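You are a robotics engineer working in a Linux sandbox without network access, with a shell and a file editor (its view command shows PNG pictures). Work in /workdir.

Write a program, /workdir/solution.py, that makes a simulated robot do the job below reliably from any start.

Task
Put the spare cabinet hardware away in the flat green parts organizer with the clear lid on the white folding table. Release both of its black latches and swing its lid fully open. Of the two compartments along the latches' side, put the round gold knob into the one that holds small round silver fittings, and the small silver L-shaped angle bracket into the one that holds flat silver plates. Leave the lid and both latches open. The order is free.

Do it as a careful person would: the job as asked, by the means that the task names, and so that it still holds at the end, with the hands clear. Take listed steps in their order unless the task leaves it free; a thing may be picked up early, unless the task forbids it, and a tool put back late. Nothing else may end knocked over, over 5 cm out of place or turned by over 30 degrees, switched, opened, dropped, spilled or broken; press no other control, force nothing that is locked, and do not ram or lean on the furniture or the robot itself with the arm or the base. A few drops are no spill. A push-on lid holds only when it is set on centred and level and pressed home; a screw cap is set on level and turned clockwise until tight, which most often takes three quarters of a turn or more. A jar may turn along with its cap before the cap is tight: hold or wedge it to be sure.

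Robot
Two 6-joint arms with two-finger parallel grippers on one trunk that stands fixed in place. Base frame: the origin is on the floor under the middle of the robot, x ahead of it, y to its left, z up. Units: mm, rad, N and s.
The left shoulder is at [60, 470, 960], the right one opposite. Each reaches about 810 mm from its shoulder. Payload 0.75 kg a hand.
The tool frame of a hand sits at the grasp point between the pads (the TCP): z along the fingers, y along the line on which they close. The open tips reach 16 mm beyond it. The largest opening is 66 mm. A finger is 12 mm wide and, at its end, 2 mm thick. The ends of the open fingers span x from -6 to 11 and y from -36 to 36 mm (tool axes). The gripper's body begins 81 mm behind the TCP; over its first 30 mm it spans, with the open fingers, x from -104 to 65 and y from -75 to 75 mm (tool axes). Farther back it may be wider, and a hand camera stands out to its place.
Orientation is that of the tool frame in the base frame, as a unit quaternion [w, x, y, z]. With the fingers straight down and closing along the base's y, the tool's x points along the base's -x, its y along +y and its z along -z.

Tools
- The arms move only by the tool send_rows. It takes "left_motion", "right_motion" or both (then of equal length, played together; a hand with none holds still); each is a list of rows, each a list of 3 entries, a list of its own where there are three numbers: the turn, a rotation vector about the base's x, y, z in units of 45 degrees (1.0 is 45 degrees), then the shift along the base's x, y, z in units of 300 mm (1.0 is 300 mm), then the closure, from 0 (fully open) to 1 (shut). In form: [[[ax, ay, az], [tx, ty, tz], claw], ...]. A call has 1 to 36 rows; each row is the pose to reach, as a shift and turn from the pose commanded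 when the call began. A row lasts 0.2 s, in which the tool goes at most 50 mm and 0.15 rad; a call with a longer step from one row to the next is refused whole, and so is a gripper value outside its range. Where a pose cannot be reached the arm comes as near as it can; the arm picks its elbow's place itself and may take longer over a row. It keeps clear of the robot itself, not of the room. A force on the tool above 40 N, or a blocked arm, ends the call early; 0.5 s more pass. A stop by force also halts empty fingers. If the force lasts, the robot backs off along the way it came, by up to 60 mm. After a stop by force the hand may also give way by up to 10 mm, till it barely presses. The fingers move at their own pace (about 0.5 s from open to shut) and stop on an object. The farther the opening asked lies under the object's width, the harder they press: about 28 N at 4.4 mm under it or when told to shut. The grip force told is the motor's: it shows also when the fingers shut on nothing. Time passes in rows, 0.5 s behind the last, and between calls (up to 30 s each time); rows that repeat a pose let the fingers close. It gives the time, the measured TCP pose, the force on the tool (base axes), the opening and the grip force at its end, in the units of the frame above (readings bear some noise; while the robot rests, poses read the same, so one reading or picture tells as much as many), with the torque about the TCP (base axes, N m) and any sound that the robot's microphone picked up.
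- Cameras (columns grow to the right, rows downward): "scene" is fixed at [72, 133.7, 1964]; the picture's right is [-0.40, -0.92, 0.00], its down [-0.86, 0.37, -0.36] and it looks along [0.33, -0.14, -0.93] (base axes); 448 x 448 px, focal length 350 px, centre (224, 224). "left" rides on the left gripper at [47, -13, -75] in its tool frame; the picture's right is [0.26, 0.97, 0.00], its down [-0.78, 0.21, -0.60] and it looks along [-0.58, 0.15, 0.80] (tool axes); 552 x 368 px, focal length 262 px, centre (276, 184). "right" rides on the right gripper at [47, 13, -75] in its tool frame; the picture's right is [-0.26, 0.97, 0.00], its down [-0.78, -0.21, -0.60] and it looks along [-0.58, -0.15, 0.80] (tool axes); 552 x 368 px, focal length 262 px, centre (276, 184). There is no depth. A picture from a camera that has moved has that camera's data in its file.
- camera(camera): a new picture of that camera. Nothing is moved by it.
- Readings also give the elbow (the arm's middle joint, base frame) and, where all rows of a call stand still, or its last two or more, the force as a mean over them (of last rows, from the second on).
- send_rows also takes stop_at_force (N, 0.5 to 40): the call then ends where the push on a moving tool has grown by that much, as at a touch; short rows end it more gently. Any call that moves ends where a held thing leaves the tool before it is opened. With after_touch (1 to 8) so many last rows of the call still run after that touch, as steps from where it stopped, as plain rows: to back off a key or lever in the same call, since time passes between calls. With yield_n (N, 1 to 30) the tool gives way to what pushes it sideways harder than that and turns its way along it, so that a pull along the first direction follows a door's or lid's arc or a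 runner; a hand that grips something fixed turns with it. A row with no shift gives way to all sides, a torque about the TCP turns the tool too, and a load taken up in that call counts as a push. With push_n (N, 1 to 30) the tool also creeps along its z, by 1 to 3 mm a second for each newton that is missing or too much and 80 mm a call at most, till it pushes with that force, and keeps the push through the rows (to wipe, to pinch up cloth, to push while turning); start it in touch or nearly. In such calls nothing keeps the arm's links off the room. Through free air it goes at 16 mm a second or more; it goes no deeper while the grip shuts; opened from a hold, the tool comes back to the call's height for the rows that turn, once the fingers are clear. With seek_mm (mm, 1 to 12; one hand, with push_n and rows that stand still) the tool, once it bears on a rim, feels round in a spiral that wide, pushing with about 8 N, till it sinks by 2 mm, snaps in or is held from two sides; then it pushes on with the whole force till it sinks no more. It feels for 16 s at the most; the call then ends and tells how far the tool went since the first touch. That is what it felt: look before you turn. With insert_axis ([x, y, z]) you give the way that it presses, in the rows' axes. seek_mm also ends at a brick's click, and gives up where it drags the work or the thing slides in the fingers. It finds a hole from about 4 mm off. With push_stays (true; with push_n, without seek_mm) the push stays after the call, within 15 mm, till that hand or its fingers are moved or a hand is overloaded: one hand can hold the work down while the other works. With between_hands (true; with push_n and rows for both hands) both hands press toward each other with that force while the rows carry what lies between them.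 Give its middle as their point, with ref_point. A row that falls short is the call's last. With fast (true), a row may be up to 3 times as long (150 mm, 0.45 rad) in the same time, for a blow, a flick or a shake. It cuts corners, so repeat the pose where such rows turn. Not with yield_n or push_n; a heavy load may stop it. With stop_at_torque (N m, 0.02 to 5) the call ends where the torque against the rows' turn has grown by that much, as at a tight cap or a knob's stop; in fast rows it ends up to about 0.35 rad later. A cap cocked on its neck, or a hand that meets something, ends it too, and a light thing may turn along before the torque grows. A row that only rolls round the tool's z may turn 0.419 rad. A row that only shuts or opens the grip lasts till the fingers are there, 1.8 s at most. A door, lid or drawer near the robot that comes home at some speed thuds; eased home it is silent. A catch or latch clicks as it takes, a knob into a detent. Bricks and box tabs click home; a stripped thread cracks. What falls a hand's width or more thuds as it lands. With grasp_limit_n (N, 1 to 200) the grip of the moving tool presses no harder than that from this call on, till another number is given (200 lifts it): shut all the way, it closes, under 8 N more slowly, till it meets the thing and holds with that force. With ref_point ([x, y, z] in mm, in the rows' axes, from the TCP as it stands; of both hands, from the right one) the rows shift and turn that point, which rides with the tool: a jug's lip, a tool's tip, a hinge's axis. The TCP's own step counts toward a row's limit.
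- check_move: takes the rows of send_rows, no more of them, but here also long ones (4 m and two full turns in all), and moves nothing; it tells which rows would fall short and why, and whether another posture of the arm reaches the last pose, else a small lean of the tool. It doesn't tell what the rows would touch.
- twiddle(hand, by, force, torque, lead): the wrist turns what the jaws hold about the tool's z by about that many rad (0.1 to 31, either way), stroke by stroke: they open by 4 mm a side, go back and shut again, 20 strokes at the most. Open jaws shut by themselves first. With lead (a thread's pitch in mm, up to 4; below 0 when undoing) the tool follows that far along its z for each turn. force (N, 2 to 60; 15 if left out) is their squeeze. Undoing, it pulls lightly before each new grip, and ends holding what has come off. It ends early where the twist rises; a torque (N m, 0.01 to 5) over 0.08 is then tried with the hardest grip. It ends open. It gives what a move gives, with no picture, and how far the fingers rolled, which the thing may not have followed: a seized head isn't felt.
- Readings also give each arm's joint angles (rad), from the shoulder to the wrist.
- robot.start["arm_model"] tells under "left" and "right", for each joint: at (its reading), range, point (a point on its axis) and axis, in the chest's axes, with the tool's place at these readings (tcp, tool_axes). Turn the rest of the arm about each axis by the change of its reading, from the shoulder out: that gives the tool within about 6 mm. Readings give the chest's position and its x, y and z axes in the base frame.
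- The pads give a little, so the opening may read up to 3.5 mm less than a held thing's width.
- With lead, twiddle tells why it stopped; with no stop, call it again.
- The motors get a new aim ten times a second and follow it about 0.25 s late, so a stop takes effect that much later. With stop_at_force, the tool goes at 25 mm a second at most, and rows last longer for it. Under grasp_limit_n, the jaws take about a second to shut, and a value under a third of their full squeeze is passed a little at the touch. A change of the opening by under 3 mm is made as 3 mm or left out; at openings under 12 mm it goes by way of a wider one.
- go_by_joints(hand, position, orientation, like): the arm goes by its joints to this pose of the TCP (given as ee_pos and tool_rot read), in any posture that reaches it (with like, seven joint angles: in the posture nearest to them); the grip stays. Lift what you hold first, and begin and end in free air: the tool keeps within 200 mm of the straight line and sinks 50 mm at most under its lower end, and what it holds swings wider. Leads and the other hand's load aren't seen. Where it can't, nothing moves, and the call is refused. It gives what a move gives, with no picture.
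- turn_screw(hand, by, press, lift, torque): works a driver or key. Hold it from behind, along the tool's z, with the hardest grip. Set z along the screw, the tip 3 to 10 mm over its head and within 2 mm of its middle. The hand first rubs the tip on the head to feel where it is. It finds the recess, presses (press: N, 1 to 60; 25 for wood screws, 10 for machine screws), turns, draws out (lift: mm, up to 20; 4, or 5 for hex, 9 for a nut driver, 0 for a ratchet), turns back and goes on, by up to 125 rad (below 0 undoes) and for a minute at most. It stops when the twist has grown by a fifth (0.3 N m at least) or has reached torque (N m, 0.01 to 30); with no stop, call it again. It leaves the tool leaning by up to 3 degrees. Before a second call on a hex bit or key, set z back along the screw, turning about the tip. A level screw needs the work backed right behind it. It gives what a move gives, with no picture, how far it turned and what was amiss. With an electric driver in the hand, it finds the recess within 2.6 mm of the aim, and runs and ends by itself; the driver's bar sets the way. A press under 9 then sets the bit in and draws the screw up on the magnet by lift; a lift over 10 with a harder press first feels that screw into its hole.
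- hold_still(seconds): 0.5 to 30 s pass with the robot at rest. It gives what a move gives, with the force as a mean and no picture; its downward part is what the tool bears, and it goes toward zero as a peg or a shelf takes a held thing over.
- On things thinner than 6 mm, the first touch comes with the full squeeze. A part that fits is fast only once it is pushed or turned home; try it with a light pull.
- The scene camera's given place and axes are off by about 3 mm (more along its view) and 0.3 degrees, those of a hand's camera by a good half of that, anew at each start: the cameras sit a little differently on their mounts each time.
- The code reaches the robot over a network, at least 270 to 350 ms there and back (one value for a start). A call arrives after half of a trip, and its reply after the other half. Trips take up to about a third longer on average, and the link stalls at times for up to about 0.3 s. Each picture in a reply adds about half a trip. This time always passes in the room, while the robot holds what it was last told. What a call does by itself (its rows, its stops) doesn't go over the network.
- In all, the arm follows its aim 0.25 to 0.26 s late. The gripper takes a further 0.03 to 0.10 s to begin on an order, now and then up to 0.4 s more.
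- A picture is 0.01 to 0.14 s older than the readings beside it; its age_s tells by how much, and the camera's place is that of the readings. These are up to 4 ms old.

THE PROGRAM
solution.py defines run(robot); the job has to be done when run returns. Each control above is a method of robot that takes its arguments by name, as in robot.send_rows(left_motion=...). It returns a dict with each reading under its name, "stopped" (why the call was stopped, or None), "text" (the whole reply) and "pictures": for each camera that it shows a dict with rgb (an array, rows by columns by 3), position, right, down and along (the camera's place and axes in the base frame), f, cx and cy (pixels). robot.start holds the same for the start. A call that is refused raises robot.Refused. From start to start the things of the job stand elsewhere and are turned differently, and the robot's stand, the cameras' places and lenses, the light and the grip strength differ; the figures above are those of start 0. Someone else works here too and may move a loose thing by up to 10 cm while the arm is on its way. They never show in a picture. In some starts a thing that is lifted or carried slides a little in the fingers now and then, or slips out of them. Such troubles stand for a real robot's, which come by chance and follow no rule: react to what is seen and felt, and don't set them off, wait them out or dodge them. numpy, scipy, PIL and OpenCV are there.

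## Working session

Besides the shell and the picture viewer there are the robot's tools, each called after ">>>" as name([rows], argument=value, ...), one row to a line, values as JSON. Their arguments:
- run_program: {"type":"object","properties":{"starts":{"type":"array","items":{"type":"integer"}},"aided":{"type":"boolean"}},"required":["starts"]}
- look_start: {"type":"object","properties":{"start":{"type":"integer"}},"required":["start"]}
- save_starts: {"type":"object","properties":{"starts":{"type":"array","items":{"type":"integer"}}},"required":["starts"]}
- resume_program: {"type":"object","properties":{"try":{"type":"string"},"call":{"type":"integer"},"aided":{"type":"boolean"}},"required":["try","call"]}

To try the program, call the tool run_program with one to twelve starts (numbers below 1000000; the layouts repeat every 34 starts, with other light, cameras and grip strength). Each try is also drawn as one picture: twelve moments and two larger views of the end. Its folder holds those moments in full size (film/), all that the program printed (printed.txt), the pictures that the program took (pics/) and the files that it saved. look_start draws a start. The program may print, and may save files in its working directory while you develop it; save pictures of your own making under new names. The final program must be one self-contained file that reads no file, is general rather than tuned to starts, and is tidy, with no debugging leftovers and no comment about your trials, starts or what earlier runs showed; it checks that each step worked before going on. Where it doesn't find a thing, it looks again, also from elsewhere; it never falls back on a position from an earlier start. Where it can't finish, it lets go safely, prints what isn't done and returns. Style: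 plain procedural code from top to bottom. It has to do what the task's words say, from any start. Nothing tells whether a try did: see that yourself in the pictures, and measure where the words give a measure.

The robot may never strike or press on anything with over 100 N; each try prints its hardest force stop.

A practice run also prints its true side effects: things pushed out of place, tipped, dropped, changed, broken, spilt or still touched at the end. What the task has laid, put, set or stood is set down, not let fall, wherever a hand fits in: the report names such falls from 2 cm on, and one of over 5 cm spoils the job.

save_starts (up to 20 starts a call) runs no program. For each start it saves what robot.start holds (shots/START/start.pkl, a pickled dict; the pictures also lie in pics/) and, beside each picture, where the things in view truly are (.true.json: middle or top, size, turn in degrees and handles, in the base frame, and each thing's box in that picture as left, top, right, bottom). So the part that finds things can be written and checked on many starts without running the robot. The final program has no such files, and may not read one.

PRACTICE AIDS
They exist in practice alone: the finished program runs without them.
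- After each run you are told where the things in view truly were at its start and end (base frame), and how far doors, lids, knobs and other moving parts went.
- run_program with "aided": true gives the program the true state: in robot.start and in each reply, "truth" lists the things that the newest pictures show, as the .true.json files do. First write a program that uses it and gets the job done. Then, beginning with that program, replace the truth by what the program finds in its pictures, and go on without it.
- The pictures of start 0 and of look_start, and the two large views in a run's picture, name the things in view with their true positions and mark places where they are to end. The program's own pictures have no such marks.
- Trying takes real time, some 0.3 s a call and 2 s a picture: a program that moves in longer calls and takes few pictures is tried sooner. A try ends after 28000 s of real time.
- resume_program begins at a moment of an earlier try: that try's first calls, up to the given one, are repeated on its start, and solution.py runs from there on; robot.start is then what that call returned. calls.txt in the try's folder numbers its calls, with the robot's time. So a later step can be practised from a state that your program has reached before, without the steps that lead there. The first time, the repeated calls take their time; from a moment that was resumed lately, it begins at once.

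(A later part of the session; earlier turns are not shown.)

>>> run_program(starts=[2052,2053,2054,2055,2056,2057,2058,2059,2060,2061,2062,2063])

```text
start 2052: the program ran to its end; ended at 256 s after 153 calls; force stops 0; side effects: none; picture: runs/053_start2052/film.png
truly, at the start (base frame, mm): organizer left latch middle [213.0, 202.0, 957.0], turned to 0.0 degrees (shut 0.0, open 60.0); organizer right latch middle [238.0, 75.0, 957.0], turned to 0.0 degrees (shut 0.0, open 60.0); organizer lid middle [380.0, 169.0, 970.0], turned to -0.0 degrees (shut 0.0, open 105.0); brass cabinet knob middle [389.0, 374.0, 893.0], turned 12.0 degrees; organizer's front right compartment top [319.0, 99.0, 884.0], turned -77.0 degrees; angle bracket middle [295.0, 356.0, 900.0], turned -53.0 degrees; cup hinge middle [350.0, 550.0, 888.0], turned -30.0 degrees; carpenter pencil middle [317.0, 630.0, 883.0], turned 0.0 degrees; green parts cup middle [320.0, 710.0, 935.0], turned -90.0 degrees; lid middle [550.0, -240.0, 1120.0], turned -90.0 degrees; hinge pack middle [490.0, 602.0, 893.0], turned 1.0 degrees; hinge pack middle [510.0, 625.0, 919.0], turned 9.0 degrees; hinge mounting plate middle [322.0, 241.0, 889.0], turned -74.0 degrees; hinge leaflet middle [520.0, 505.0, 880.0], its own corners [[434.0, 540.0, 880.0], [461.0, 434.0, 880.0], [606.0, 470.0, 880.0], [579.0, 576.0, 881.0]], 100% lying open; hinge mounting plate middle [260.0, 229.0, 889.0], turned -79.0 degrees; twist drill bit middle [300.0, -220.0, 884.0], turned -90.0 degrees
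truly, at the end (base frame, mm): organizer left latch middle [184.0, 203.0, 941.0], turned to 60.0 degrees (shut 0.0, open 60.0); organizer right latch middle [204.0, 75.0, 941.0], turned to 60.0 degrees (shut 0.0, open 60.0); organizer lid middle [593.0, 201.0, 1105.0], turned to 105.0 degrees (shut 0.0, open 105.0); brass cabinet knob middle [313.0, 99.0, 897.0], turned -24.0 degrees; organizer's front right compartment top [313.0, 100.0, 884.0], turned -79.0 degrees; angle bracket middle [299.0, 210.0, 907.0], turned -131.0 degrees; organizer's front left compartment top [295.0, 212.0, 884.0], turned -79.0 degrees; green parts cup middle [320.0, 710.0, 935.0], turned -90.0 degrees; carpenter pencil middle [317.0, 630.0, 883.0], turned 0.0 degrees; cup hinge middle [350.0, 550.0, 888.0], turned -30.0 degrees; hinge pack middle [510.0, 625.0, 919.0], turned 9.0 degrees; hinge pack middle [490.0, 602.0, 893.0], turned 1.0 degrees; hinge pack middle [520.0, 650.0, 893.0], turned 3.0 degrees; hinge leaflet middle [520.0, 505.0, 880.0], its own corners [[434.0, 540.0, 880.0], [461.0, 434.0, 880.0], [606.0, 470.0, 880.0], [579.0, 576.0, 881.0]], 100% lying open
truly, parts that move: organizer left latch turns from 0 (shut) to 60 (open) degrees: 0 at the start, 0 to 60 on the way, 60 at the end; organizer right latch turns from 0 (shut) to 60 (open) degrees: 0 at the start, 0 to 60 on the way, 60 at the end; organizer lid turns from 0 (shut) to 105 (open) degrees: -0 at the start, -0 to 105 on the way, 105 at the end; impact driver chuck turns from 0 (shut) to 360 (open) degrees: 0 at the start, 0 to 0 on the way, 0 at the end

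start 2053: the program ran to its end; ended at 648 s after 305 calls; force stops 0; side effects: none; picture: runs/053_start2053/film.png
truly, at the start (base frame, mm): organizer left latch middle [454.0, -182.0, 957.0], turned to 0.0 degrees (shut 0.0, open 60.0); organizer right latch middle [584.0, -189.0, 957.0], turned to 0.0 degrees (shut 0.0, open 60.0); organizer lid middle [528.0, -28.0, 970.0], turned to -0.0 degrees (shut 0.0, open 105.0); brass cabinet knob middle [443.0, 190.0, 893.0], turned 149.0 degrees; organizer's front right compartment top [581.0, -105.0, 884.0], turned -1.0 degrees; angle bracket middle [376.0, 189.0, 900.0], turned -51.0 degrees; organizer's front left compartment top [467.0, -99.0, 884.0], turned -1.0 degrees; green parts cup middle [370.0, 460.0, 935.0], turned -90.0 degrees; impact driver middle [430.0, -300.0, 1018.0], turned 10.0 degrees; impact driver trigger middle [463.0, -294.0, 1025.0], slid to -0.0 (shut 0.0, open 8.0); cam fitting middle [355.0, 475.0, 890.0], turned -95.0 degrees; cam fitting middle [354.0, 446.0, 890.0], turned -88.0 degrees; twist drill bit middle [350.0, -470.0, 884.0], turned -90.0 degrees; cam fitting middle [385.0, 475.0, 890.0], turned -93.0 degrees; cam fitting middle [386.0, 444.0, 890.0], turned -93.0 degrees; impact driver chuck middle [509.0, -286.0, 1071.0], turned to 0.0 degrees (shut 0.0, open 360.0)
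truly, at the end (base frame, mm): organizer left latch middle [373.0, -147.0, 941.0], turned to 60.0 degrees (shut 0.0, open 60.0); organizer right latch middle [490.0, -203.0, 941.0], turned to 60.0 degrees (shut 0.0, open 60.0); organizer lid middle [603.0, 190.0, 1105.0], turned to 105.0 degrees (shut 0.0, open 105.0); brass cabinet knob middle [528.0, -100.0, 897.0], turned -129.0 degrees; organizer's front right compartment top [530.0, -99.0, 884.0], turned -23.0 degrees; angle bracket middle [432.0, -45.0, 906.0], turned -108.0 degrees; organizer's front left compartment top [427.0, -50.0, 884.0], turned -23.0 degrees; twist drill bit middle [350.0, -470.0, 884.0], turned -90.0 degrees; impact driver middle [430.0, -300.0, 1018.0], turned 10.0 degrees; lid middle [600.0, -490.0, 1120.0], turned -90.0 degrees; impact driver trigger middle [463.0, -294.0, 1025.0], slid to -0.0 (shut 0.0, open 8.0); impact driver chuck middle [509.0, -286.0, 1071.0], turned to 0.0 degrees (shut 0.0, open 360.0); water bottle middle [600.0, -490.0, 1001.0], turned -90.0 degrees; cup hinge middle [400.0, 300.0, 888.0], turned -30.0 degrees; impact driver battery middle [435.0, -299.0, 908.0], turned 10.0 degrees
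truly, parts that move: organizer left latch turns from 0 (shut) to 60 (open) degrees: 0 at the start, 0 to 60 on the way, 60 at the end; organizer right latch turns from 0 (shut) to 60 (open) degrees: 0 at the start, 0 to 60 on the way, 60 at the end; organizer lid turns from 0 (shut) to 105 (open) degrees: -0 at the start, -0 to 105 on the way, 105 at the end; impact driver trigger slides from 0 (shut) to 8 (open) mm: -0 at the start, -0 to -0 on the way, -0 at the end; impact driver chuck turns from 0 (shut) to 360 (open) degrees: 0 at the start, 0 to 0 on the way, 0 at the end; impact driver battery release catch turns from 0 (shut) to 14 (open) degrees: -0 at the start, -0 to -0 on the way, -0 at the end; impact driver direction switch slides from 0 (shut) to 7 (open) mm: 0 at the start, 0 to 0 on the way, 0 at the end

start 2054: the program ran to its end; ended at 462 s after 262 calls; force stops 0; side effects: none; picture: runs/053_start2054/film.png
truly, at the start (base frame, mm): organizer left latch middle [508.0, 108.0, 957.0], turned to 0.0 degrees (shut 0.0, open 60.0); organizer right latch middle [379.0, 120.0, 957.0], turned to 0.0 degrees (shut 0.0, open 60.0); organizer lid middle [429.0, -43.0, 970.0], turned to -0.0 degrees (shut 0.0, open 105.0); brass cabinet knob middle [394.0, 161.0, 893.0], turned -164.0 degrees; organizer's front right compartment top [379.0, 36.0, 884.0], turned 177.0 degrees; angle bracket middle [321.0, 160.0, 900.0], turned 175.0 degrees; organizer's front left compartment top [493.0, 26.0, 884.0], turned 177.0 degrees; impact driver middle [430.0, -350.0, 1018.0], turned 10.0 degrees; impact driver direction switch middle [441.0, -352.0, 1039.0], slid to 0.0 (shut 0.0, open 7.0); green parts cup middle [370.0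, 410.0, 935.0], turned -90.0 degrees; impact driver chuck middle [509.0, -336.0, 1071.0], turned to 0.0 degrees (shut 0.0, open 360.0); cam fitting middle [355.0, 425.0, 890.0], turned -95.0 degrees; twist drill bit middle [350.0, -520.0, 884.0], turned -90.0 degrees; cam fitting middle [354.0, 396.0, 890.0], turned -88.0 degrees; cam fitting middle [385.0, 425.0, 890.0], turned -93.0 degrees; cam fitting middle [386.0, 394.0, 890.0], turned -93.0 degrees
truly, at the end (base frame, mm): organizer left latch middle [463.0, 176.0, 941.0], turned to 60.0 degrees (shut 0.0, open 60.0); organizer right latch middle [335.0, 154.0, 941.0], turned to 60.0 degrees (shut 0.0, open 60.0); organizer lid middle [467.0, -233.0, 1105.0], turned to 105.0 degrees (shut 0.0, open 105.0); brass cabinet knob middle [363.0, 49.0, 897.0], turned -138.0 degrees; organizer's front right compartment top [361.0, 46.0, 884.0], turned -168.0 degrees; angle bracket middle [475.0, 66.0, 909.0], turned -123.0 degrees; organizer's front left compartment top [474.0, 65.0, 884.0], turned -168.0 degrees; impact driver middle [430.0, -350.0, 1018.0], turned 10.0 degrees; twist drill bit middle [350.0, -520.0, 884.0], turned -90.0 degrees; green parts cup middle [370.0, 410.0, 935.0], turned -90.0 degrees; lid middle [600.0, -540.0, 1120.0], turned -90.0 degrees; impact driver chuck middle [509.0, -336.0, 1071.0], turned to 0.0 degrees (shut 0.0, open 360.0); impact driver battery middle [435.0, -349.0, 908.0], turned 10.0 degrees; carpenter pencil middle [368.0, 330.0, 883.0], turned 0.0 degrees; water bottle middle [600.0, -540.0, 1001.0], turned -90.0 degrees; impact driver battery release catch middle [494.0, -339.0, 908.0], turned to -0.0 degrees (shut 0.0, open 14.0)
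truly, parts that move: organizer left latch turns from 0 (shut) to 60 (open) degrees: 0 at the start, 0 to 60 on the way, 60 at the end; organizer right latch turns from 0 (shut) to 60 (open) degrees: 0 at the start, 0 to 60 on the way, 60 at the end; organizer lid turns from 0 (shut) to 105 (open) degrees: -0 at the start, -0 to 105 on the way, 105 at the end; impact driver direction switch slides from 0 (shut) to 7 (open) mm: 0 at the start, 0 to 0 on the way, 0 at the end; impact driver chuck turns from 0 (shut) to 360 (open) degrees: 0 at the start, 0 to 0 on the way, 0 at the end; impact driver battery release catch turns from 0 (shut) to 14 (open) degrees: -0 at the start, -0 to -0 on the way, -0 at the end; impact driver trigger slides from 0 (shut) to 8 (open) mm: -0 at the start, -0 to -0 on the way, -0 at the end; open hinge carton front flap turns from 0 (shut) to 120 (open) degrees: 62 at the start, 61.2 to 62 on the way, 61.2 at the end

start 2055: the program ran to its end; ended at 370 s after 174 calls; force stops 0; side effects: none; picture: runs/053_start2055/film.png
truly, at the start (base frame, mm): organizer left latch middle [268.0, 3.0, 957.0], turned to 0.0 degrees (shut 0.0, open 60.0); organizer right latch middle [233.0, -122.0, 957.0], turned to 0.0 degrees (shut 0.0, open 60.0); organizer lid middle [402.0, -102.0, 970.0], turned to -0.0 degrees (shut 0.0, open 105.0); brass cabinet knob middle [291.0, 154.0, 893.0], turned -67.0 degrees; organizer's front right compartment top [315.0, -137.0, 884.0], turned -104.0 degrees; angle bracket middle [264.0, 217.0, 900.0], turned 174.0 degrees; organizer's front left compartment top [346.0, -27.0, 884.0], turned -104.0 degrees; impact driver middle [380.0, -350.0, 1018.0], turned 10.0 degrees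; impact driver chuck middle [459.0, -336.0, 1071.0], turned to 0.0 degrees (shut 0.0, open 360.0); green parts cup middle [320.0, 410.0, 935.0], turned -90.0 degrees; lid middle [550.0, -540.0, 1120.0], turned -90.0 degrees; cam fitting middle [305.0, 425.0, 890.0], turned -95.0 degrees; cam fitting middle [335.0, 425.0, 890.0], turned -93.0 degrees; cam fitting middle [304.0, 396.0, 890.0], turned -88.0 degrees; twist drill bit middle [300.0, -520.0, 884.0], turned -90.0 degrees; cam fitting middle [336.0, 394.0, 890.0], turned -93.0 degrees
truly, at the end (base frame, mm): organizer left latch middle [243.0, 30.0, 947.0], turned to 45.0 degrees (shut 0.0, open 60.0); organizer right latch middle [200.0, -93.0, 941.0], turned to 60.0 degrees (shut 0.0, open 60.0); organizer lid middle [606.0, -148.0, 1105.0], turned to 105.0 degrees (shut 0.0, open 105.0); brass cabinet knob middle [306.0, -116.0, 897.0], turned 18.0 degrees; organizer's front right compartment top [309.0, -117.0, 884.0], turned -105.0 degrees; angle bracket middle [339.0, -5.0, 907.0], turned -7.0 degrees; organizer's front left compartment top [342.0, -8.0, 884.0], turned -105.0 degrees; impact driver middle [380.0, -350.0, 1018.0], turned 10.0 degrees; twist drill bit middle [300.0, -520.0, 884.0], turned -90.0 degrees; green parts cup middle [320.0, 410.0, 935.0], turned -90.0 degrees; plinth clip pack middle [400.0, 540.0, 896.0], turned 0.0 degrees; cam fitting middle [305.0, 425.0, 890.0], turned -95.0 degrees; cam fitting middle [335.0, 425.0, 890.0], turned -93.0 degrees; impact driver chuck middle [459.0, -336.0, 1071.0], turned to 0.0 degrees (shut 0.0, open 360.0); water bottle middle [550.0, -540.0, 1001.0], turned -90.0 degrees; impact driver battery middle [385.0, -349.0, 908.0], turned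 10.0 degrees
truly, parts that move: organizer left latch turns from 0 (shut) to 60 (open) degrees: 0 at the start, 0 to 60 on the way, 45 at the end; organizer right latch turns from 0 (shut) to 60 (open) degrees: 0 at the start, 0 to 60 on the way, 60 at the end; organizer lid turns from 0 (shut) to 105 (open) degrees: -0 at the start, -0 to 105 on the way, 105 at the end; impact driver chuck turns from 0 (shut) to 360 (open) degrees: 0 at the start, 0 to 0 on the way, 0 at the end; impact driver battery release catch turns from 0 (shut) to 14 (open) degrees: -0 at the start, -0 to -0 on the way, -0 at the end; impact driver direction switch slides from 0 (shut) to 7 (open) mm: 0 at the start, 0 to 0 on the way, 0 at the end

start 2056: the program ran to its end; ended at 491 s after 244 calls; force stops 0; side effects: hinge pack tipped; hinge pack was pushed out of place; manual was pushed out of place; picture: runs/053_start2056/film.png
truly, at the start (base frame, mm): organizer left latch middle [571.0, 92.0, 957.0], turned to 0.0 degrees (shut 0.0, open 60.0); organizer right latch middle [441.0, 82.0, 957.0], turned to 0.0 degrees (shut 0.0, open 60.0); organizer lid middle [519.0, -70.0, 970.0], turned to -0.0 degrees (shut 0.0, open 105.0); brass cabinet knob middle [437.0, 180.0, 893.0], turned -3.0 degrees; organizer's front right compartment top [456.0, -1.0, 884.0], turned -173.0 degrees; angle bracket middle [488.0, 138.0, 900.0], turned 66.0 degrees; impact driver middle [480.0, -350.0, 1018.0], turned 10.0 degrees; impact driver direction switch middle [491.0, -352.0, 1039.0], slid to 0.0 (shut 0.0, open 7.0); green parts cup middle [420.0, 410.0, 935.0], turned -90.0 degrees; twist drill bit middle [400.0, -520.0, 884.0], turned -90.0 degrees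; cam fitting middle [435.0, 425.0, 890.0], turned -93.0 degrees; impact driver chuck middle [559.0, -336.0, 1071.0], turned to 0.0 degrees (shut 0.0, open 360.0); carpenter pencil middle [417.0, 330.0, 883.0], turned 0.0 degrees; impact driver battery middle [485.0, -349.0, 908.0], turned 10.0 degrees; plinth clip pack middle [500.0, 540.0, 896.0], turned 0.0 degrees; impact driver battery release catch middle [544.0, -339.0, 908.0], turned to -0.0 degrees (shut 0.0, open 14.0)
truly, at the end (base frame, mm): organizer left latch middle [531.0, 138.0, 941.0], turned to 60.0 degrees (shut 0.0, open 60.0); organizer right latch middle [402.0, 125.0, 941.0], turned to 60.0 degrees (shut 0.0, open 60.0); organizer lid middle [508.0, -270.0, 1105.0], turned to 105.0 degrees (shut 0.0, open 105.0); brass cabinet knob middle [419.0, 15.0, 897.0], turned 116.0 degrees; organizer's front right compartment top [421.0, 15.0, 884.0], turned -172.0 degrees; angle bracket middle [540.0, 32.0, 910.0], turned 32.0 degrees; organizer's front left compartment top [534.0, 27.0, 884.0], turned -172.0 degrees; twist drill bit middle [400.0, -520.0, 884.0], turned -90.0 degrees; green parts cup middle [420.0, 410.0, 935.0], turned -90.0 degrees; impact driver middle [480.0, -350.0, 1018.0], turned 10.0 degrees; impact driver chuck middle [559.0, -336.0, 1071.0], turned to 0.0 degrees (shut 0.0, open 360.0); lid middle [650.0, -540.0, 1120.0], turned -90.0 degrees; carpenter pencil middle [417.0, 330.0, 883.0], turned 0.0 degrees; impact driver battery middle [485.0, -349.0, 908.0], turned 10.0 degrees
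truly, parts that move: organizer left latch turns from 0 (shut) to 60 (open) degrees: 0 at the start, 0 to 60 on the way, 60 at the end; organizer right latch turns from 0 (shut) to 60 (open) degrees: 0 at the start, 0 to 60 on the way, 60 at the end; organizer lid turns from 0 (shut) to 105 (open) degrees: -0 at the start, -0 to 105 on the way, 105 at the end; impact driver direction switch slides from 0 (shut) to 7 (open) mm: 0 at the start, 0 to 0 on the way, 0 at the end; impact driver chuck turns from 0 (shut) to 360 (open) degrees: 0 at the start, 0 to 0 on the way, 0 at the end; impact driver battery release catch turns from 0 (shut) to 14 (open) degrees: -0 at the start, -0 to -0 on the way, -0 at the end; open hinge carton front flap turns from 0 (shut) to 120 (open) degrees: 61.9 at the start, 61.1 to 61.9 on the way, 61.1 at the end; open hinge carton right flap turns from 0 (shut) to 120 (open) degrees: 92 at the start, 92 to 92.1 on the way, 92.1 at the end
Setback: the knob isn't found.

start 2057: the program ran to its end; ended at 517 s after 251 calls; force stops 0; side effects: none; picture: runs/053_start2057/film.png
truly, at the start (base frame, mm): organizer left latch middle [482.0, 93.0, 957.0], turned to 0.0 degrees (shut 0.0, open 60.0); organizer right latch middle [368.0, 31.0, 957.0], turned to 0.0 degrees (shut 0.0, open 60.0); organizer lid middle [501.0, -77.0, 970.0], turned to -0.0 degrees (shut 0.0, open 105.0); brass cabinet knob middle [498.0, 171.0, 893.0], turned -72.0 degrees; organizer's front right compartment top [415.0, -39.0, 884.0], turned -149.0 degrees; angle bracket middle [392.0, 160.0, 900.0], turned 31.0 degrees; organizer's front left compartment top [515.0, 16.0, 884.0], turned -149.0 degrees; impact driver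 middle [480.0, -350.0, 1018.0], turned 10.0 degrees; impact driver direction switch middle [491.0, -352.0, 1039.0], slid to 0.0 (shut 0.0, open 7.0); green parts cup middle [420.0, 410.0, 935.0], turned -90.0 degrees; cam fitting middle [405.0, 425.0, 890.0], turned -95.0 degrees; twist drill bit middle [400.0, -520.0, 884.0], turned -90.0 degrees; impact driver chuck middle [559.0, -336.0, 1071.0], turned to 0.0 degrees (shut 0.0, open 360.0); cam fitting middle [435.0, 425.0, 890.0], turned -93.0 degrees; carpenter pencil middle [417.0, 330.0, 883.0], turned 0.0 degrees; impact driver battery middle [485.0, -349.0, 908.0], turned 10.0 degrees
truly, at the end (base frame, mm): organizer left latch middle [403.0, 133.0, 941.0], turned to 60.0 degrees (shut 0.0, open 60.0); organizer right latch middle [309.0, 43.0, 941.0], turned to 60.0 degrees (shut 0.0, open 60.0); organizer lid middle [632.0, -204.0, 1106.0], turned to 104.2 degrees (shut 0.0, open 105.0); brass cabinet knob middle [377.0, -16.0, 897.0], turned -11.0 degrees; organizer's front right compartment top [391.0, -32.0, 884.0], turned -135.0 degrees; angle bracket middle [464.0, 43.0, 906.0], turned 42.0 degrees; organizer's front left compartment top [474.0, 46.0, 884.0], turned -135.0 degrees; twist drill bit middle [400.0, -520.0, 884.0], turned -90.0 degrees; green parts cup middle [420.0, 410.0, 935.0], turned -90.0 degrees; impact driver middle [480.0, -350.0, 1018.0], turned 10.0 degrees; cam fitting middle [405.0, 425.0, 890.0], turned -95.0 degrees; cam fitting middle [435.0, 425.0, 890.0], turned -93.0 degrees; impact driver trigger middle [513.0, -344.0, 1025.0], slid to -0.0 (shut 0.0, open 8.0); impact driver chuck middle [559.0, -336.0, 1071.0], turned to 0.0 degrees (shut 0.0, open 360.0);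 lid middle [650.0, -540.0, 1120.0], turned -90.0 degrees; carpenter pencil middle [418.0, 330.0, 883.0], turned 0.0 degrees
truly, parts that move: organizer left latch turns from 0 (shut) to 60 (open) degrees: 0 at the start, 0 to 60 on the way, 60 at the end; organizer right latch turns from 0 (shut) to 60 (open) degrees: 0 at the start, 0 to 60 on the way, 60 at the end; organizer lid turns from 0 (shut) to 105 (open) degrees: -0 at the start, -0 to 104.2 on the way, 104.2 at the end; impact driver direction switch slides from 0 (shut) to 7 (open) mm: 0 at the start, 0 to 0 on the way, 0 at the end; impact driver chuck turns from 0 (shut) to 360 (open) degrees: 0 at the start, 0 to 0 on the way, 0 at the end; impact driver battery release catch turns from 0 (shut) to 14 (open) degrees: -0 at the start, -0 to -0 on the way, -0 at the end; impact driver trigger slides from 0 (shut) to 8 (open) mm: -0 at the start, -0 to -0 on the way, -0 at the end

start 2058: the program ran to its end; ended at 334 s after 182 calls; force stops 0; side effects: none; picture: runs/053_start2058/film.png
truly, at the start (base frame, mm): organizer left latch middle [261.0, 158.0, 957.0], turned to 0.0 degrees (shut 0.0, open 60.0); organizer right latch middle [305.0, 36.0, 957.0], turned to 0.0 degrees (shut 0.0, open 60.0); organizer lid middle [431.0, 151.0, 970.0], turned to -0.0 degrees (shut 0.0, open 105.0); brass cabinet knob middle [459.0, 429.0, 893.0], turned 104.0 degrees; organizer's front right compartment top [381.0, 72.0, 884.0], turned -68.0 degrees; angle bracket middle [381.0, 369.0, 900.0], turned -116.0 degrees; cup hinge middle [400.0, 500.0, 888.0], turned -30.0 degrees; carpenter pencil middle [367.0, 580.0, 883.0], turned 0.0 degrees; green parts cup middle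 [370.0, 660.0, 935.0], turned -90.0 degrees; cam fitting middle [355.0, 675.0, 890.0], turned -95.0 degrees; twist drill bit middle [350.0, -270.0, 884.0], turned -90.0 degrees; cam fitting middle [385.0, 675.0, 890.0], turned -93.0 degrees; hinge pack middle [540.0, 552.0, 893.0], turned 1.0 degrees; hinge pack middle [560.0, 575.0, 919.0], turned 9.0 degrees; hinge mounting plate middle [363.0, 213.0, 889.0], turned -65.0 degrees; hinge leaflet middle [570.0, 455.0, 880.0], its own corners [[484.0, 490.0, 880.0], [511.0, 384.0, 880.0], [656.0, 420.0, 880.0], [629.0, 526.0, 881.0]], 100% lying open
truly, at the end (base frame, mm): organizer left latch middle [214.0, 150.0, 941.0], turned to 60.0 degrees (shut 0.0, open 60.0); organizer right latch middle [245.0, 24.0, 941.0], turned to 60.0 degrees (shut 0.0, open 60.0); organizer lid middle [621.0, 182.0, 1105.0], turned to 104.9 degrees (shut 0.0, open 105.0); brass cabinet knob middle [347.0, 53.0, 897.0], turned 62.0 degrees; organizer's front right compartment top [351.0, 58.0, 884.0], turned -74.0 degrees; angle bracket middle [319.0, 171.0, 910.0], turned -134.0 degrees; organizer's front left compartment top [324.0, 169.0, 884.0], turned -74.0 degrees; green parts cup middle [370.0, 660.0, 935.0], turned -90.0 degrees; carpenter pencil middle [367.0, 580.0, 883.0], turned 0.0 degrees; cup hinge middle [400.0, 500.0, 888.0], turned -30.0 degrees; plinth clip pack middle [450.0, 790.0, 896.0], turned 0.0 degrees; hinge pack middle [560.0, 575.0, 919.0], turned 9.0 degrees; hinge pack middle [540.0, 552.0, 893.0], turned 1.0 degrees; twist drill bit middle [350.0, -270.0, 884.0], turned -90.0 degrees
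truly, parts that move: organizer left latch turns from 0 (shut) to 60 (open) degrees: 0 at the start, 0 to 60 on the way, 60 at the end; organizer right latch turns from 0 (shut) to 60 (open) degrees: 0 at the start, 0 to 60 on the way, 60 at the end; organizer lid turns from 0 (shut) to 105 (open) degrees: -0 at the start, -0 to 104.9 on the way, 104.9 at the end; impact driver chuck turns from 0 (shut) to 360 (open) degrees: 0 at the start, 0 to 0 on the way, 0 at the end; impact driver direction switch slides from 0 (shut) to 7 (open) mm: 0 at the start, 0 to 0 on the way, 0 at the end; impact driver trigger slides from 0 (shut) to 8 (open) mm: -0 at the start, -0 to -0 on the way, -0 at the end

start 2059: the program ran to its end; ended at 450 s after 220 calls; force stops 0; side effects: none; picture: runs/053_start2059/film.png
truly, at the start (base frame, mm): organizer left latch middle [465.0, 127.0, 957.0], turned to 0.0 degrees (shut 0.0, open 60.0); organizer right latch middle [335.0, 127.0, 957.0], turned to 0.0 degrees (shut 0.0, open 60.0); organizer lid middle [400.0, -31.0, 970.0], turned to -0.0 degrees (shut 0.0, open 105.0); brass cabinet knob middle [408.0, 229.0, 893.0], turned -102.0 degrees; angle bracket middle [326.0, 179.0, 900.0], turned 173.0 degrees; organizer's front left compartment top [457.0, 43.0, 884.0], turned -178.0 degrees; green parts cup middle [370.0, 460.0, 935.0], turned -90.0 degrees; impact driver middle [430.0, -300.0, 1018.0], turned 10.0 degrees; cam fitting middle [355.0, 475.0, 890.0], turned -95.0 degrees; cam fitting middle [354.0, 446.0, 890.0], turned -88.0 degrees; twist drill bit middle [350.0, -470.0, 884.0], turned -90.0 degrees; cam fitting middle [385.0, 475.0, 890.0], turned -93.0 degrees; cam fitting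 middle [386.0, 444.0, 890.0], turned -93.0 degrees; impact driver chuck middle [509.0, -286.0, 1071.0], turned to 0.0 degrees (shut 0.0, open 360.0); carpenter pencil middle [367.0, 380.0, 883.0], turned 0.0 degrees; lid middle [600.0, -490.0, 1120.0], turned -90.0 degrees
truly, at the end (base frame, mm): organizer left latch middle [470.0, 181.0, 941.0], turned to 60.0 degrees (shut 0.0, open 60.0); organizer right latch middle [340.0, 183.0, 941.0], turned to 60.0 degrees (shut 0.0, open 60.0); organizer lid middle [397.0, -222.0, 1105.0], turned to 105.0 degrees (shut 0.0, open 105.0); brass cabinet knob middle [344.0, 69.0, 897.0], turned -117.0 degrees; organizer's front right compartment top [346.0, 72.0, 884.0], turned -179.0 degrees; angle bracket middle [470.0, 64.0, 909.0], turned -136.0 degrees; organizer's front left compartment top [460.0, 69.0, 884.0], turned -179.0 degrees; green parts cup middle [370.0, 460.0, 935.0], turned -90.0 degrees; twist drill bit middle [350.0, -470.0, 884.0], turned -90.0 degrees; impact driver middle [430.0, -300.0, 1018.0], turned 10.0 degrees; carpenter pencil middle [367.0, 380.0, 883.0], turned 0.0 degrees; lid middle [600.0, -490.0, 1120.0], turned -90.0 degrees; impact driver chuck middle [509.0, -286.0, 1071.0], turned to 0.0 degrees (shut 0.0, open 360.0); cup hinge middle [400.0, 300.0, 888.0], turned -30.0 degrees; water bottle middle [600.0, -490.0, 1001.0], turned -90.0 degrees; impact driver battery middle [435.0, -299.0, 908.0], turned 10.0 degrees
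truly, parts that move: organizer left latch turns from 0 (shut) to 60 (open) degrees: 0 at the start, 0 to 60 on the way, 60 at the end; organizer right latch turns from 0 (shut) to 60 (open) degrees: 0 at the start, 0 to 60 on the way, 60 at the end; organizer lid turns from 0 (shut) to 105 (open) degrees: -0 at the start, -0 to 105 on the way, 105 at the end; impact driver chuck turns from 0 (shut) to 360 (open) degrees: 0 at the start, 0 to 0 on the way, 0 at the end

start 2060: the program ran to its end; ended at 397 s after 198 calls; force stops 1, the hardest at 42 N; side effects: none; picture: runs/053_start2060/film.png
truly, at the start (base frame, mm): organizer left latch middle [245.0, -102.0, 957.0], turned to 0.0 degrees (shut 0.0, open 60.0); organizer right latch middle [248.0, -232.0, 957.0], turned to 0.0 degrees (shut 0.0, open 60.0); organizer lid middle [404.0, -164.0, 970.0], turned to -0.0 degrees (shut 0.0, open 105.0); brass cabinet knob middle [401.0, 67.0, 893.0], turned 91.0 degrees; organizer's front right compartment top [331.0, -222.0, 884.0], turned -87.0 degrees; angle bracket middle [307.0, 60.0, 900.0], turned 80.0 degrees; organizer's front left compartment top [329.0, -108.0, 884.0], turned -87.0 degrees; impact driver middle [380.0, -450.0, 1018.0], turned 10.0 degrees; impact driver trigger middle [413.0, -444.0, 1025.0], slid to -0.0 (shut 0.0, open 8.0); impact driver chuck middle [459.0, -436.0, 1071.0], turned to 0.0 degrees (shut 0.0, open 360.0); impact driver battery middle [385.0, -449.0, 908.0], turned 10.0 degrees; plinth clip pack middle [400.0, 440.0, 896.0], turned 0.0 degrees; green parts cup middle [320.0, 310.0, 935.0], turned -90.0 degrees; impact driver battery release catch middle [444.0, -439.0, 908.0],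 turned to -0.0 degrees (shut 0.0, open 14.0); lid middle [550.0, -640.0, 1120.0], turned -90.0 degrees; cam fitting middle [305.0, 325.0, 890.0], turned -95.0 degrees
truly, at the end (base frame, mm): organizer left latch middle [205.0, -89.0, 941.0], turned to 60.0 degrees (shut 0.0, open 60.0); organizer right latch middle [218.0, -218.0, 943.0], turned to 54.9 degrees (shut 0.0, open 60.0); organizer lid middle [609.0, -120.0, 1107.0], turned to 103.3 degrees (shut 0.0, open 105.0); brass cabinet knob middle [327.0, -196.0, 897.0], turned -50.0 degrees; organizer's front right compartment top [327.0, -201.0, 884.0], turned -83.0 degrees; angle bracket middle [319.0, -84.0, 907.0], turned 36.0 degrees; organizer's front left compartment top [317.0, -87.0, 884.0], turned -83.0 degrees; impact driver middle [380.0, -450.0, 1018.0], turned 10.0 degrees; impact driver trigger middle [413.0, -444.0, 1025.0], slid to -0.0 (shut 0.0, open 8.0); impact driver chuck middle [459.0, -436.0, 1071.0], turned to 0.0 degrees (shut 0.0, open 360.0); twist drill bit middle [300.0, -620.0, 884.0], turned -90.0 degrees; lid middle [550.0, -640.0, 1120.0], turned -90.0 degrees; impact driver battery middle [385.0, -449.0, 908.0], turned 10.0 degrees; impact driver battery release catch middle [444.0, -439.0, 908.0], turned to -0.0 degrees (shut 0.0, open 14.0); green parts cup middle [320.0, 310.0, 935.0], turned -90.0 degrees; water bottle middle [550.0, -640.0, 1001.0], turned -90.0 degrees
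truly, parts that move: organizer left latch turns from 0 (shut) to 60 (open) degrees: 0 at the start, 0 to 60 on the way, 60 at the end; organizer right latch turns from 0 (shut) to 60 (open) degrees: 0 at the start, 0 to 60 on the way, 54.9 at the end; organizer lid turns from 0 (shut) to 105 (open) degrees: -0 at the start, -0 to 103.3 on the way, 103.3 at the end; impact driver trigger slides from 0 (shut) to 8 (open) mm: -0 at the start, -0 to -0 on the way, -0 at the end; impact driver chuck turns from 0 (shut) to 360 (open) degrees: 0 at the start, 0 to 0 on the way, 0 at the end; impact driver battery release catch turns from 0 (shut) to 14 (open) degrees: -0 at the start, -0 to -0 on the way, -0 at the end

start 2061: the program ran to its end; ended at 1213 s after 552 calls; force stops 3, the hardest at 40 N; side effects: none; picture: runs/053_start2061/film.png
truly, at the start (base frame, mm): organizer left latch middle [556.0, 70.0, 957.0], turned to 0.0 degrees (shut 0.0, open 60.0); organizer right latch middle [426.0, 79.0, 957.0], turned to 0.0 degrees (shut 0.0, open 60.0); organizer lid middle [480.0, -83.0, 970.0], turned to -0.0 degrees (shut 0.0, open 105.0); brass cabinet knob middle [513.0, 168.0, 893.0], turned -27.0 degrees; organizer's front right compartment top [428.0, -5.0, 884.0], turned 178.0 degrees; angle bracket middle [454.0, 129.0, 900.0], turned -143.0 degrees; organizer's front left compartment top [542.0, -13.0, 884.0], turned 178.0 degrees; impact driver middle [480.0, -350.0, 1018.0], turned 10.0 degrees; impact driver direction switch middle [491.0, -352.0, 1039.0], slid to 0.0 (shut 0.0, open 7.0); green parts cup middle [420.0, 410.0, 935.0], turned -90.0 degrees; cam fitting middle [405.0, 425.0, 890.0], turned -95.0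 degrees; twist drill bit middle [400.0, -520.0, 884.0], turned -90.0 degrees; cam fitting middle [404.0, 396.0, 890.0], turned -88.0 degrees; cam fitting middle [435.0, 425.0, 890.0], turned -93.0 degrees; impact driver chuck middle [559.0, -336.0, 1071.0], turned to 0.0 degrees (shut 0.0, open 360.0); cam fitting middle [436.0, 394.0, 890.0], turned -93.0 degrees
truly, at the end (base frame, mm): organizer left latch middle [498.0, 136.0, 941.0], turned to 60.0 degrees (shut 0.0, open 60.0); organizer right latch middle [370.0, 113.0, 941.0], turned to 60.0 degrees (shut 0.0, open 60.0); organizer lid middle [505.0, -272.0, 1106.0], turned to 104.5 degrees (shut 0.0, open 105.0); brass cabinet knob middle [399.0, 9.0, 897.0], turned 3.0 degrees; organizer's front right compartment top [397.0, 5.0, 884.0], turned -168.0 degrees; angle bracket middle [661.0, 480.0, 882.0], turned 69.0 degrees; organizer's front left compartment top [509.0, 25.0, 884.0], turned -168.0 degrees; twist drill bit middle [400.0, -520.0, 884.0], turned -90.0 degrees; green parts cup middle [420.0, 410.0, 935.0], turned -90.0 degrees; impact driver middle [480.0, -350.0, 1018.0], turned 10.0 degrees; cam fitting middle [405.0, 425.0, 890.0], turned -95.0 degrees; cam fitting middle [404.0, 396.0, 890.0], turned -88.0 degrees; cam fitting middle [435.0, 425.0, 890.0], turned -93.0 degrees; plinth clip pack middle [500.0, 545.0, 896.0], turned 3.0 degrees; cam fitting middle [436.0, 394.0, 890.0], turned -93.0 degrees; impact driver chuck middle [559.0, -336.0, 1071.0], turned to 0.0 degrees (shut 0.0, open 360.0)
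truly, parts that move: organizer left latch turns from 0 (shut) to 60 (open) degrees: 0 at the start, 0 to 60 on the way, 60 at the end; organizer right latch turns from 0 (shut) to 60 (open) degrees: 0 at the start, 0 to 60 on the way, 60 at the end; organizer lid turns from 0 (shut) to 105 (open) degrees: -0 at the start, -0 to 104.5 on the way, 104.5 at the end; impact driver direction switch slides from 0 (shut) to 7 (open) mm: 0 at the start, 0 to 0 on the way, 0 at the end; impact driver chuck turns from 0 (shut) to 360 (open) degrees: 0 at the start, 0 to 0 on the way, 0 at the end; impact driver battery release catch turns from 0 (shut) to 14 (open) degrees: -0 at the start, -0 to -0 on the way, -0 at the end; impact driver trigger slides from 0 (shut) to 8 (open) mm: -0 at the start, -0 to -0 on the way, -0 at the end; open hinge carton front flap turns from 0 (shut) to 120 (open) degrees: 61.9 at the start, 60.7 to 61.9 on the way, 60.7 at the end
Setback: the bracket can't be picked up.
Setback: the bracket can't be picked up.
Setback: the bracket can't be picked up.
Setback: no hand can bring the bracket to its compartment.
Not done: the bracket isn't put away.

start 2062: the program ran to its end; ended at 580 s after 283 calls; force stops 0; side effects: none; picture: runs/053_start2062/film.png
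truly, at the start (base frame, mm): organizer left latch middle [459.0, -210.0, 957.0], turned to 0.0 degrees (shut 0.0, open 60.0); organizer right latch middle [588.0, -192.0, 957.0], turned to 0.0 degrees (shut 0.0, open 60.0); organizer lid middle [501.0, -45.0, 970.0], turned to -0.0 degrees (shut 0.0, open 105.0); brass cabinet knob middle [544.0, 229.0, 893.0], turned -97.0 degrees; angle bracket middle [431.0, 207.0, 900.0], turned -24.0 degrees; organizer's front left compartment top [455.0, -126.0, 884.0], turned 10.0 degrees; green parts cup middle [470.0, 460.0, 935.0], turned -90.0 degrees; impact driver middle [530.0, -300.0, 1018.0], turned 10.0 degrees; twist drill bit middle [450.0, -470.0, 884.0], turned -90.0 degrees; cam fitting middle [485.0, 475.0, 890.0], turned -93.0 degrees; cam fitting middle [486.0, 444.0, 890.0], turned -93.0 degrees; carpenter pencil middle [467.0, 380.0, 883.0], turned 0.0 degrees; impact driver chuck middle [609.0, -286.0, 1071.0], turned to 0.0 degrees (shut 0.0, open 360.0); cup hinge middle [500.0, 300.0, 888.0], turned -30.0 degrees; impact driver battery middle [535.0, -299.0, 908.0], turned 10.0 degrees; plinth clip pack middle [550.0, 590.0, 896.0], turned 0.0 degrees
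truly, at the end (base frame, mm): organizer left latch middle [366.0, -179.0, 941.0], turned to 60.0 degrees (shut 0.0, open 60.0); organizer right latch middle [493.0, -208.0, 945.0], turned to 49.7 degrees (shut 0.0, open 60.0); organizer lid middle [528.0, 197.0, 1105.0], turned to 105.0 degrees (shut 0.0, open 105.0); brass cabinet knob middle [506.0, -105.0, 897.0], turned 97.0 degrees; organizer's front right compartment top [512.0, -101.0, 884.0], turned -12.0 degrees; angle bracket middle [412.0, -65.0, 910.0], turned 20.0 degrees; organizer's front left compartment top [401.0, -73.0, 884.0], turned -12.0 degrees; green parts cup middle [470.0, 460.0, 935.0], turned -90.0 degrees; twist drill bit middle [450.0, -470.0, 884.0], turned -90.0 degrees; impact driver middle [529.0, -306.0, 1018.0], turned 15.0 degrees; impact driver direction switch middle [541.0, -307.0, 1039.0], slid to 0.0 (shut 0.0, open 7.0); carpenter pencil middle [468.0, 380.0, 883.0], turned 0.0 degrees; plinth clip pack middle [550.0, 590.0, 896.0], turned 0.0 degrees; impact driver trigger middle [562.0, -297.0, 1025.0], slid to -0.0 (shut 0.0, open 8.0)
truly, parts that move: organizer left latch turns from 0 (shut) to 60 (open) degrees: 0 at the start, 0 to 60 on the way, 60 at the end; organizer right latch turns from 0 (shut) to 60 (open) degrees: 0 at the start, 0 to 60 on the way, 49.7 at the end; organizer lid turns from 0 (shut) to 105 (open) degrees: -0 at the start, -0 to 105 on the way, 105 at the end; impact driver chuck turns from 0 (shut) to 360 (open) degrees: 0 at the start, 0 to 0 on the way, 0 at the end; impact driver battery release catch turns from 0 (shut) to 14 (open) degrees: -0 at the start, -0 to -0 on the way, -0 at the end; impact driver direction switch slides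 from 0 (shut) to 7 (open) mm: 0 at the start, 0 to 0 on the way, 0 at the end; impact driver trigger slides from 0 (shut) to 8 (open) mm: -0 at the start, -0 to -0 on the way, -0 at the end; open hinge carton front flap turns from 0 (shut) to 120 (open) degrees: 61.8 at the start, 61 to 61.8 on the way, 61 at the end

start 2063: the program ran to its end; ended at 306 s after 154 calls; force stops 1, the hardest at 40 N; side effects: none; picture: runs/053_start2063/film.png
truly, at the start (base frame, mm): organizer left latch middle [209.0, -91.0, 957.0], turned to 0.0 degrees (shut 0.0, open 60.0); organizer right latch middle [223.0, -220.0, 957.0], turned to 0.0 degrees (shut 0.0, open 60.0); organizer lid middle [373.0, -138.0, 970.0], turned to -0.0 degrees (shut 0.0, open 105.0); brass cabinet knob middle [407.0, 74.0, 893.0], turned -51.0 degrees; organizer's front right compartment top [306.0, -203.0, 884.0], turned -82.0 degrees; angle bracket middle [273.0, 60.0, 900.0], turned -145.0 degrees; organizer's front left compartment top [293.0, -90.0, 884.0], turned -82.0 degrees; impact driver middle [380.0, -450.0, 1018.0], turned 10.0 degrees; impact driver chuck middle [459.0, -436.0, 1071.0], turned to 0.0 degrees (shut 0.0, open 360.0); impact driver battery middle [385.0, -449.0, 908.0], turned 10.0 degrees; green parts cup middle [320.0, 310.0, 935.0], turned -90.0 degrees; plinth clip pack middle [400.0, 440.0, 896.0], turned 0.0 degrees; impact driver battery release catch middle [444.0, -439.0, 908.0], turned to -0.0 degrees (shut 0.0, open 14.0); cam fitting middle [305.0, 325.0, 890.0], turned -95.0 degrees; lid middle [550.0, -640.0, 1120.0], turned -90.0 degrees; cam fitting middle [335.0, 325.0, 890.0], turned -93.0 degrees
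truly, at the end (base frame, mm): organizer left latch middle [185.0, -90.0, 941.0], turned to 60.0 degrees (shut 0.0, open 60.0); organizer right latch middle [211.0, -218.0, 947.0], turned to 46.8 degrees (shut 0.0, open 60.0); organizer lid middle [594.0, -89.0, 1105.0], turned to 105.0 degrees (shut 0.0, open 105.0); brass cabinet knob middle [319.0, -190.0, 897.0], turned 23.0 degrees; organizer's front right compartment top [315.0, -192.0, 884.0], turned -79.0 degrees; angle bracket middle [304.0, -69.0, 911.0], turned -161.0 degrees; organizer's front left compartment top [297.0, -80.0, 884.0], turned -79.0 degrees; impact driver middle [380.0, -450.0, 1018.0], turned 10.0 degrees; impact driver trigger middle [413.0, -444.0, 1025.0], slid to -0.0 (shut 0.0, open 8.0); impact driver chuck middle [459.0, -436.0, 1071.0], turned to 0.0 degrees (shut 0.0, open 360.0); twist drill bit middle [300.0, -620.0, 884.0], turned -90.0 degrees; lid middle [550.0, -640.0, 1120.0], turned -90.0 degrees; impact driver battery middle [385.0, -449.0, 908.0], turned 10.0 degrees; plinth clip pack middle [400.0, 440.0, 896.0], turned 0.0 degrees; green parts cup middle [320.0, 310.0, 935.0], turned -90.0 degrees; impact driver battery release catch middle [444.0, -439.0, 908.0], turned to -0.0 degrees (shut 0.0, open 14.0)
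truly, parts that move: organizer left latch turns from 0 (shut) to 60 (open) degrees: 0 at the start, 0 to 60 on the way, 60 at the end; organizer right latch turns from 0 (shut) to 60 (open) degrees: 0 at the start, 0 to 46.8 on the way, 46.8 at the end; organizer lid turns from 0 (shut) to 105 (open) degrees: -0 at the start, -0 to 105 on the way, 105 at the end; impact driver chuck turns from 0 (shut) to 360 (open) degrees: 0 at the start, 0 to 0 on the way, 0 at the end; impact driver battery release catch turns from 0 (shut) to 14 (open) degrees: -0 at the start, -0 to -0 on the way, -0 at the end; impact driver trigger slides from 0 (shut) to 8 (open) mm: -0 at the start, -0 to -0 on the way, -0 at the end
```

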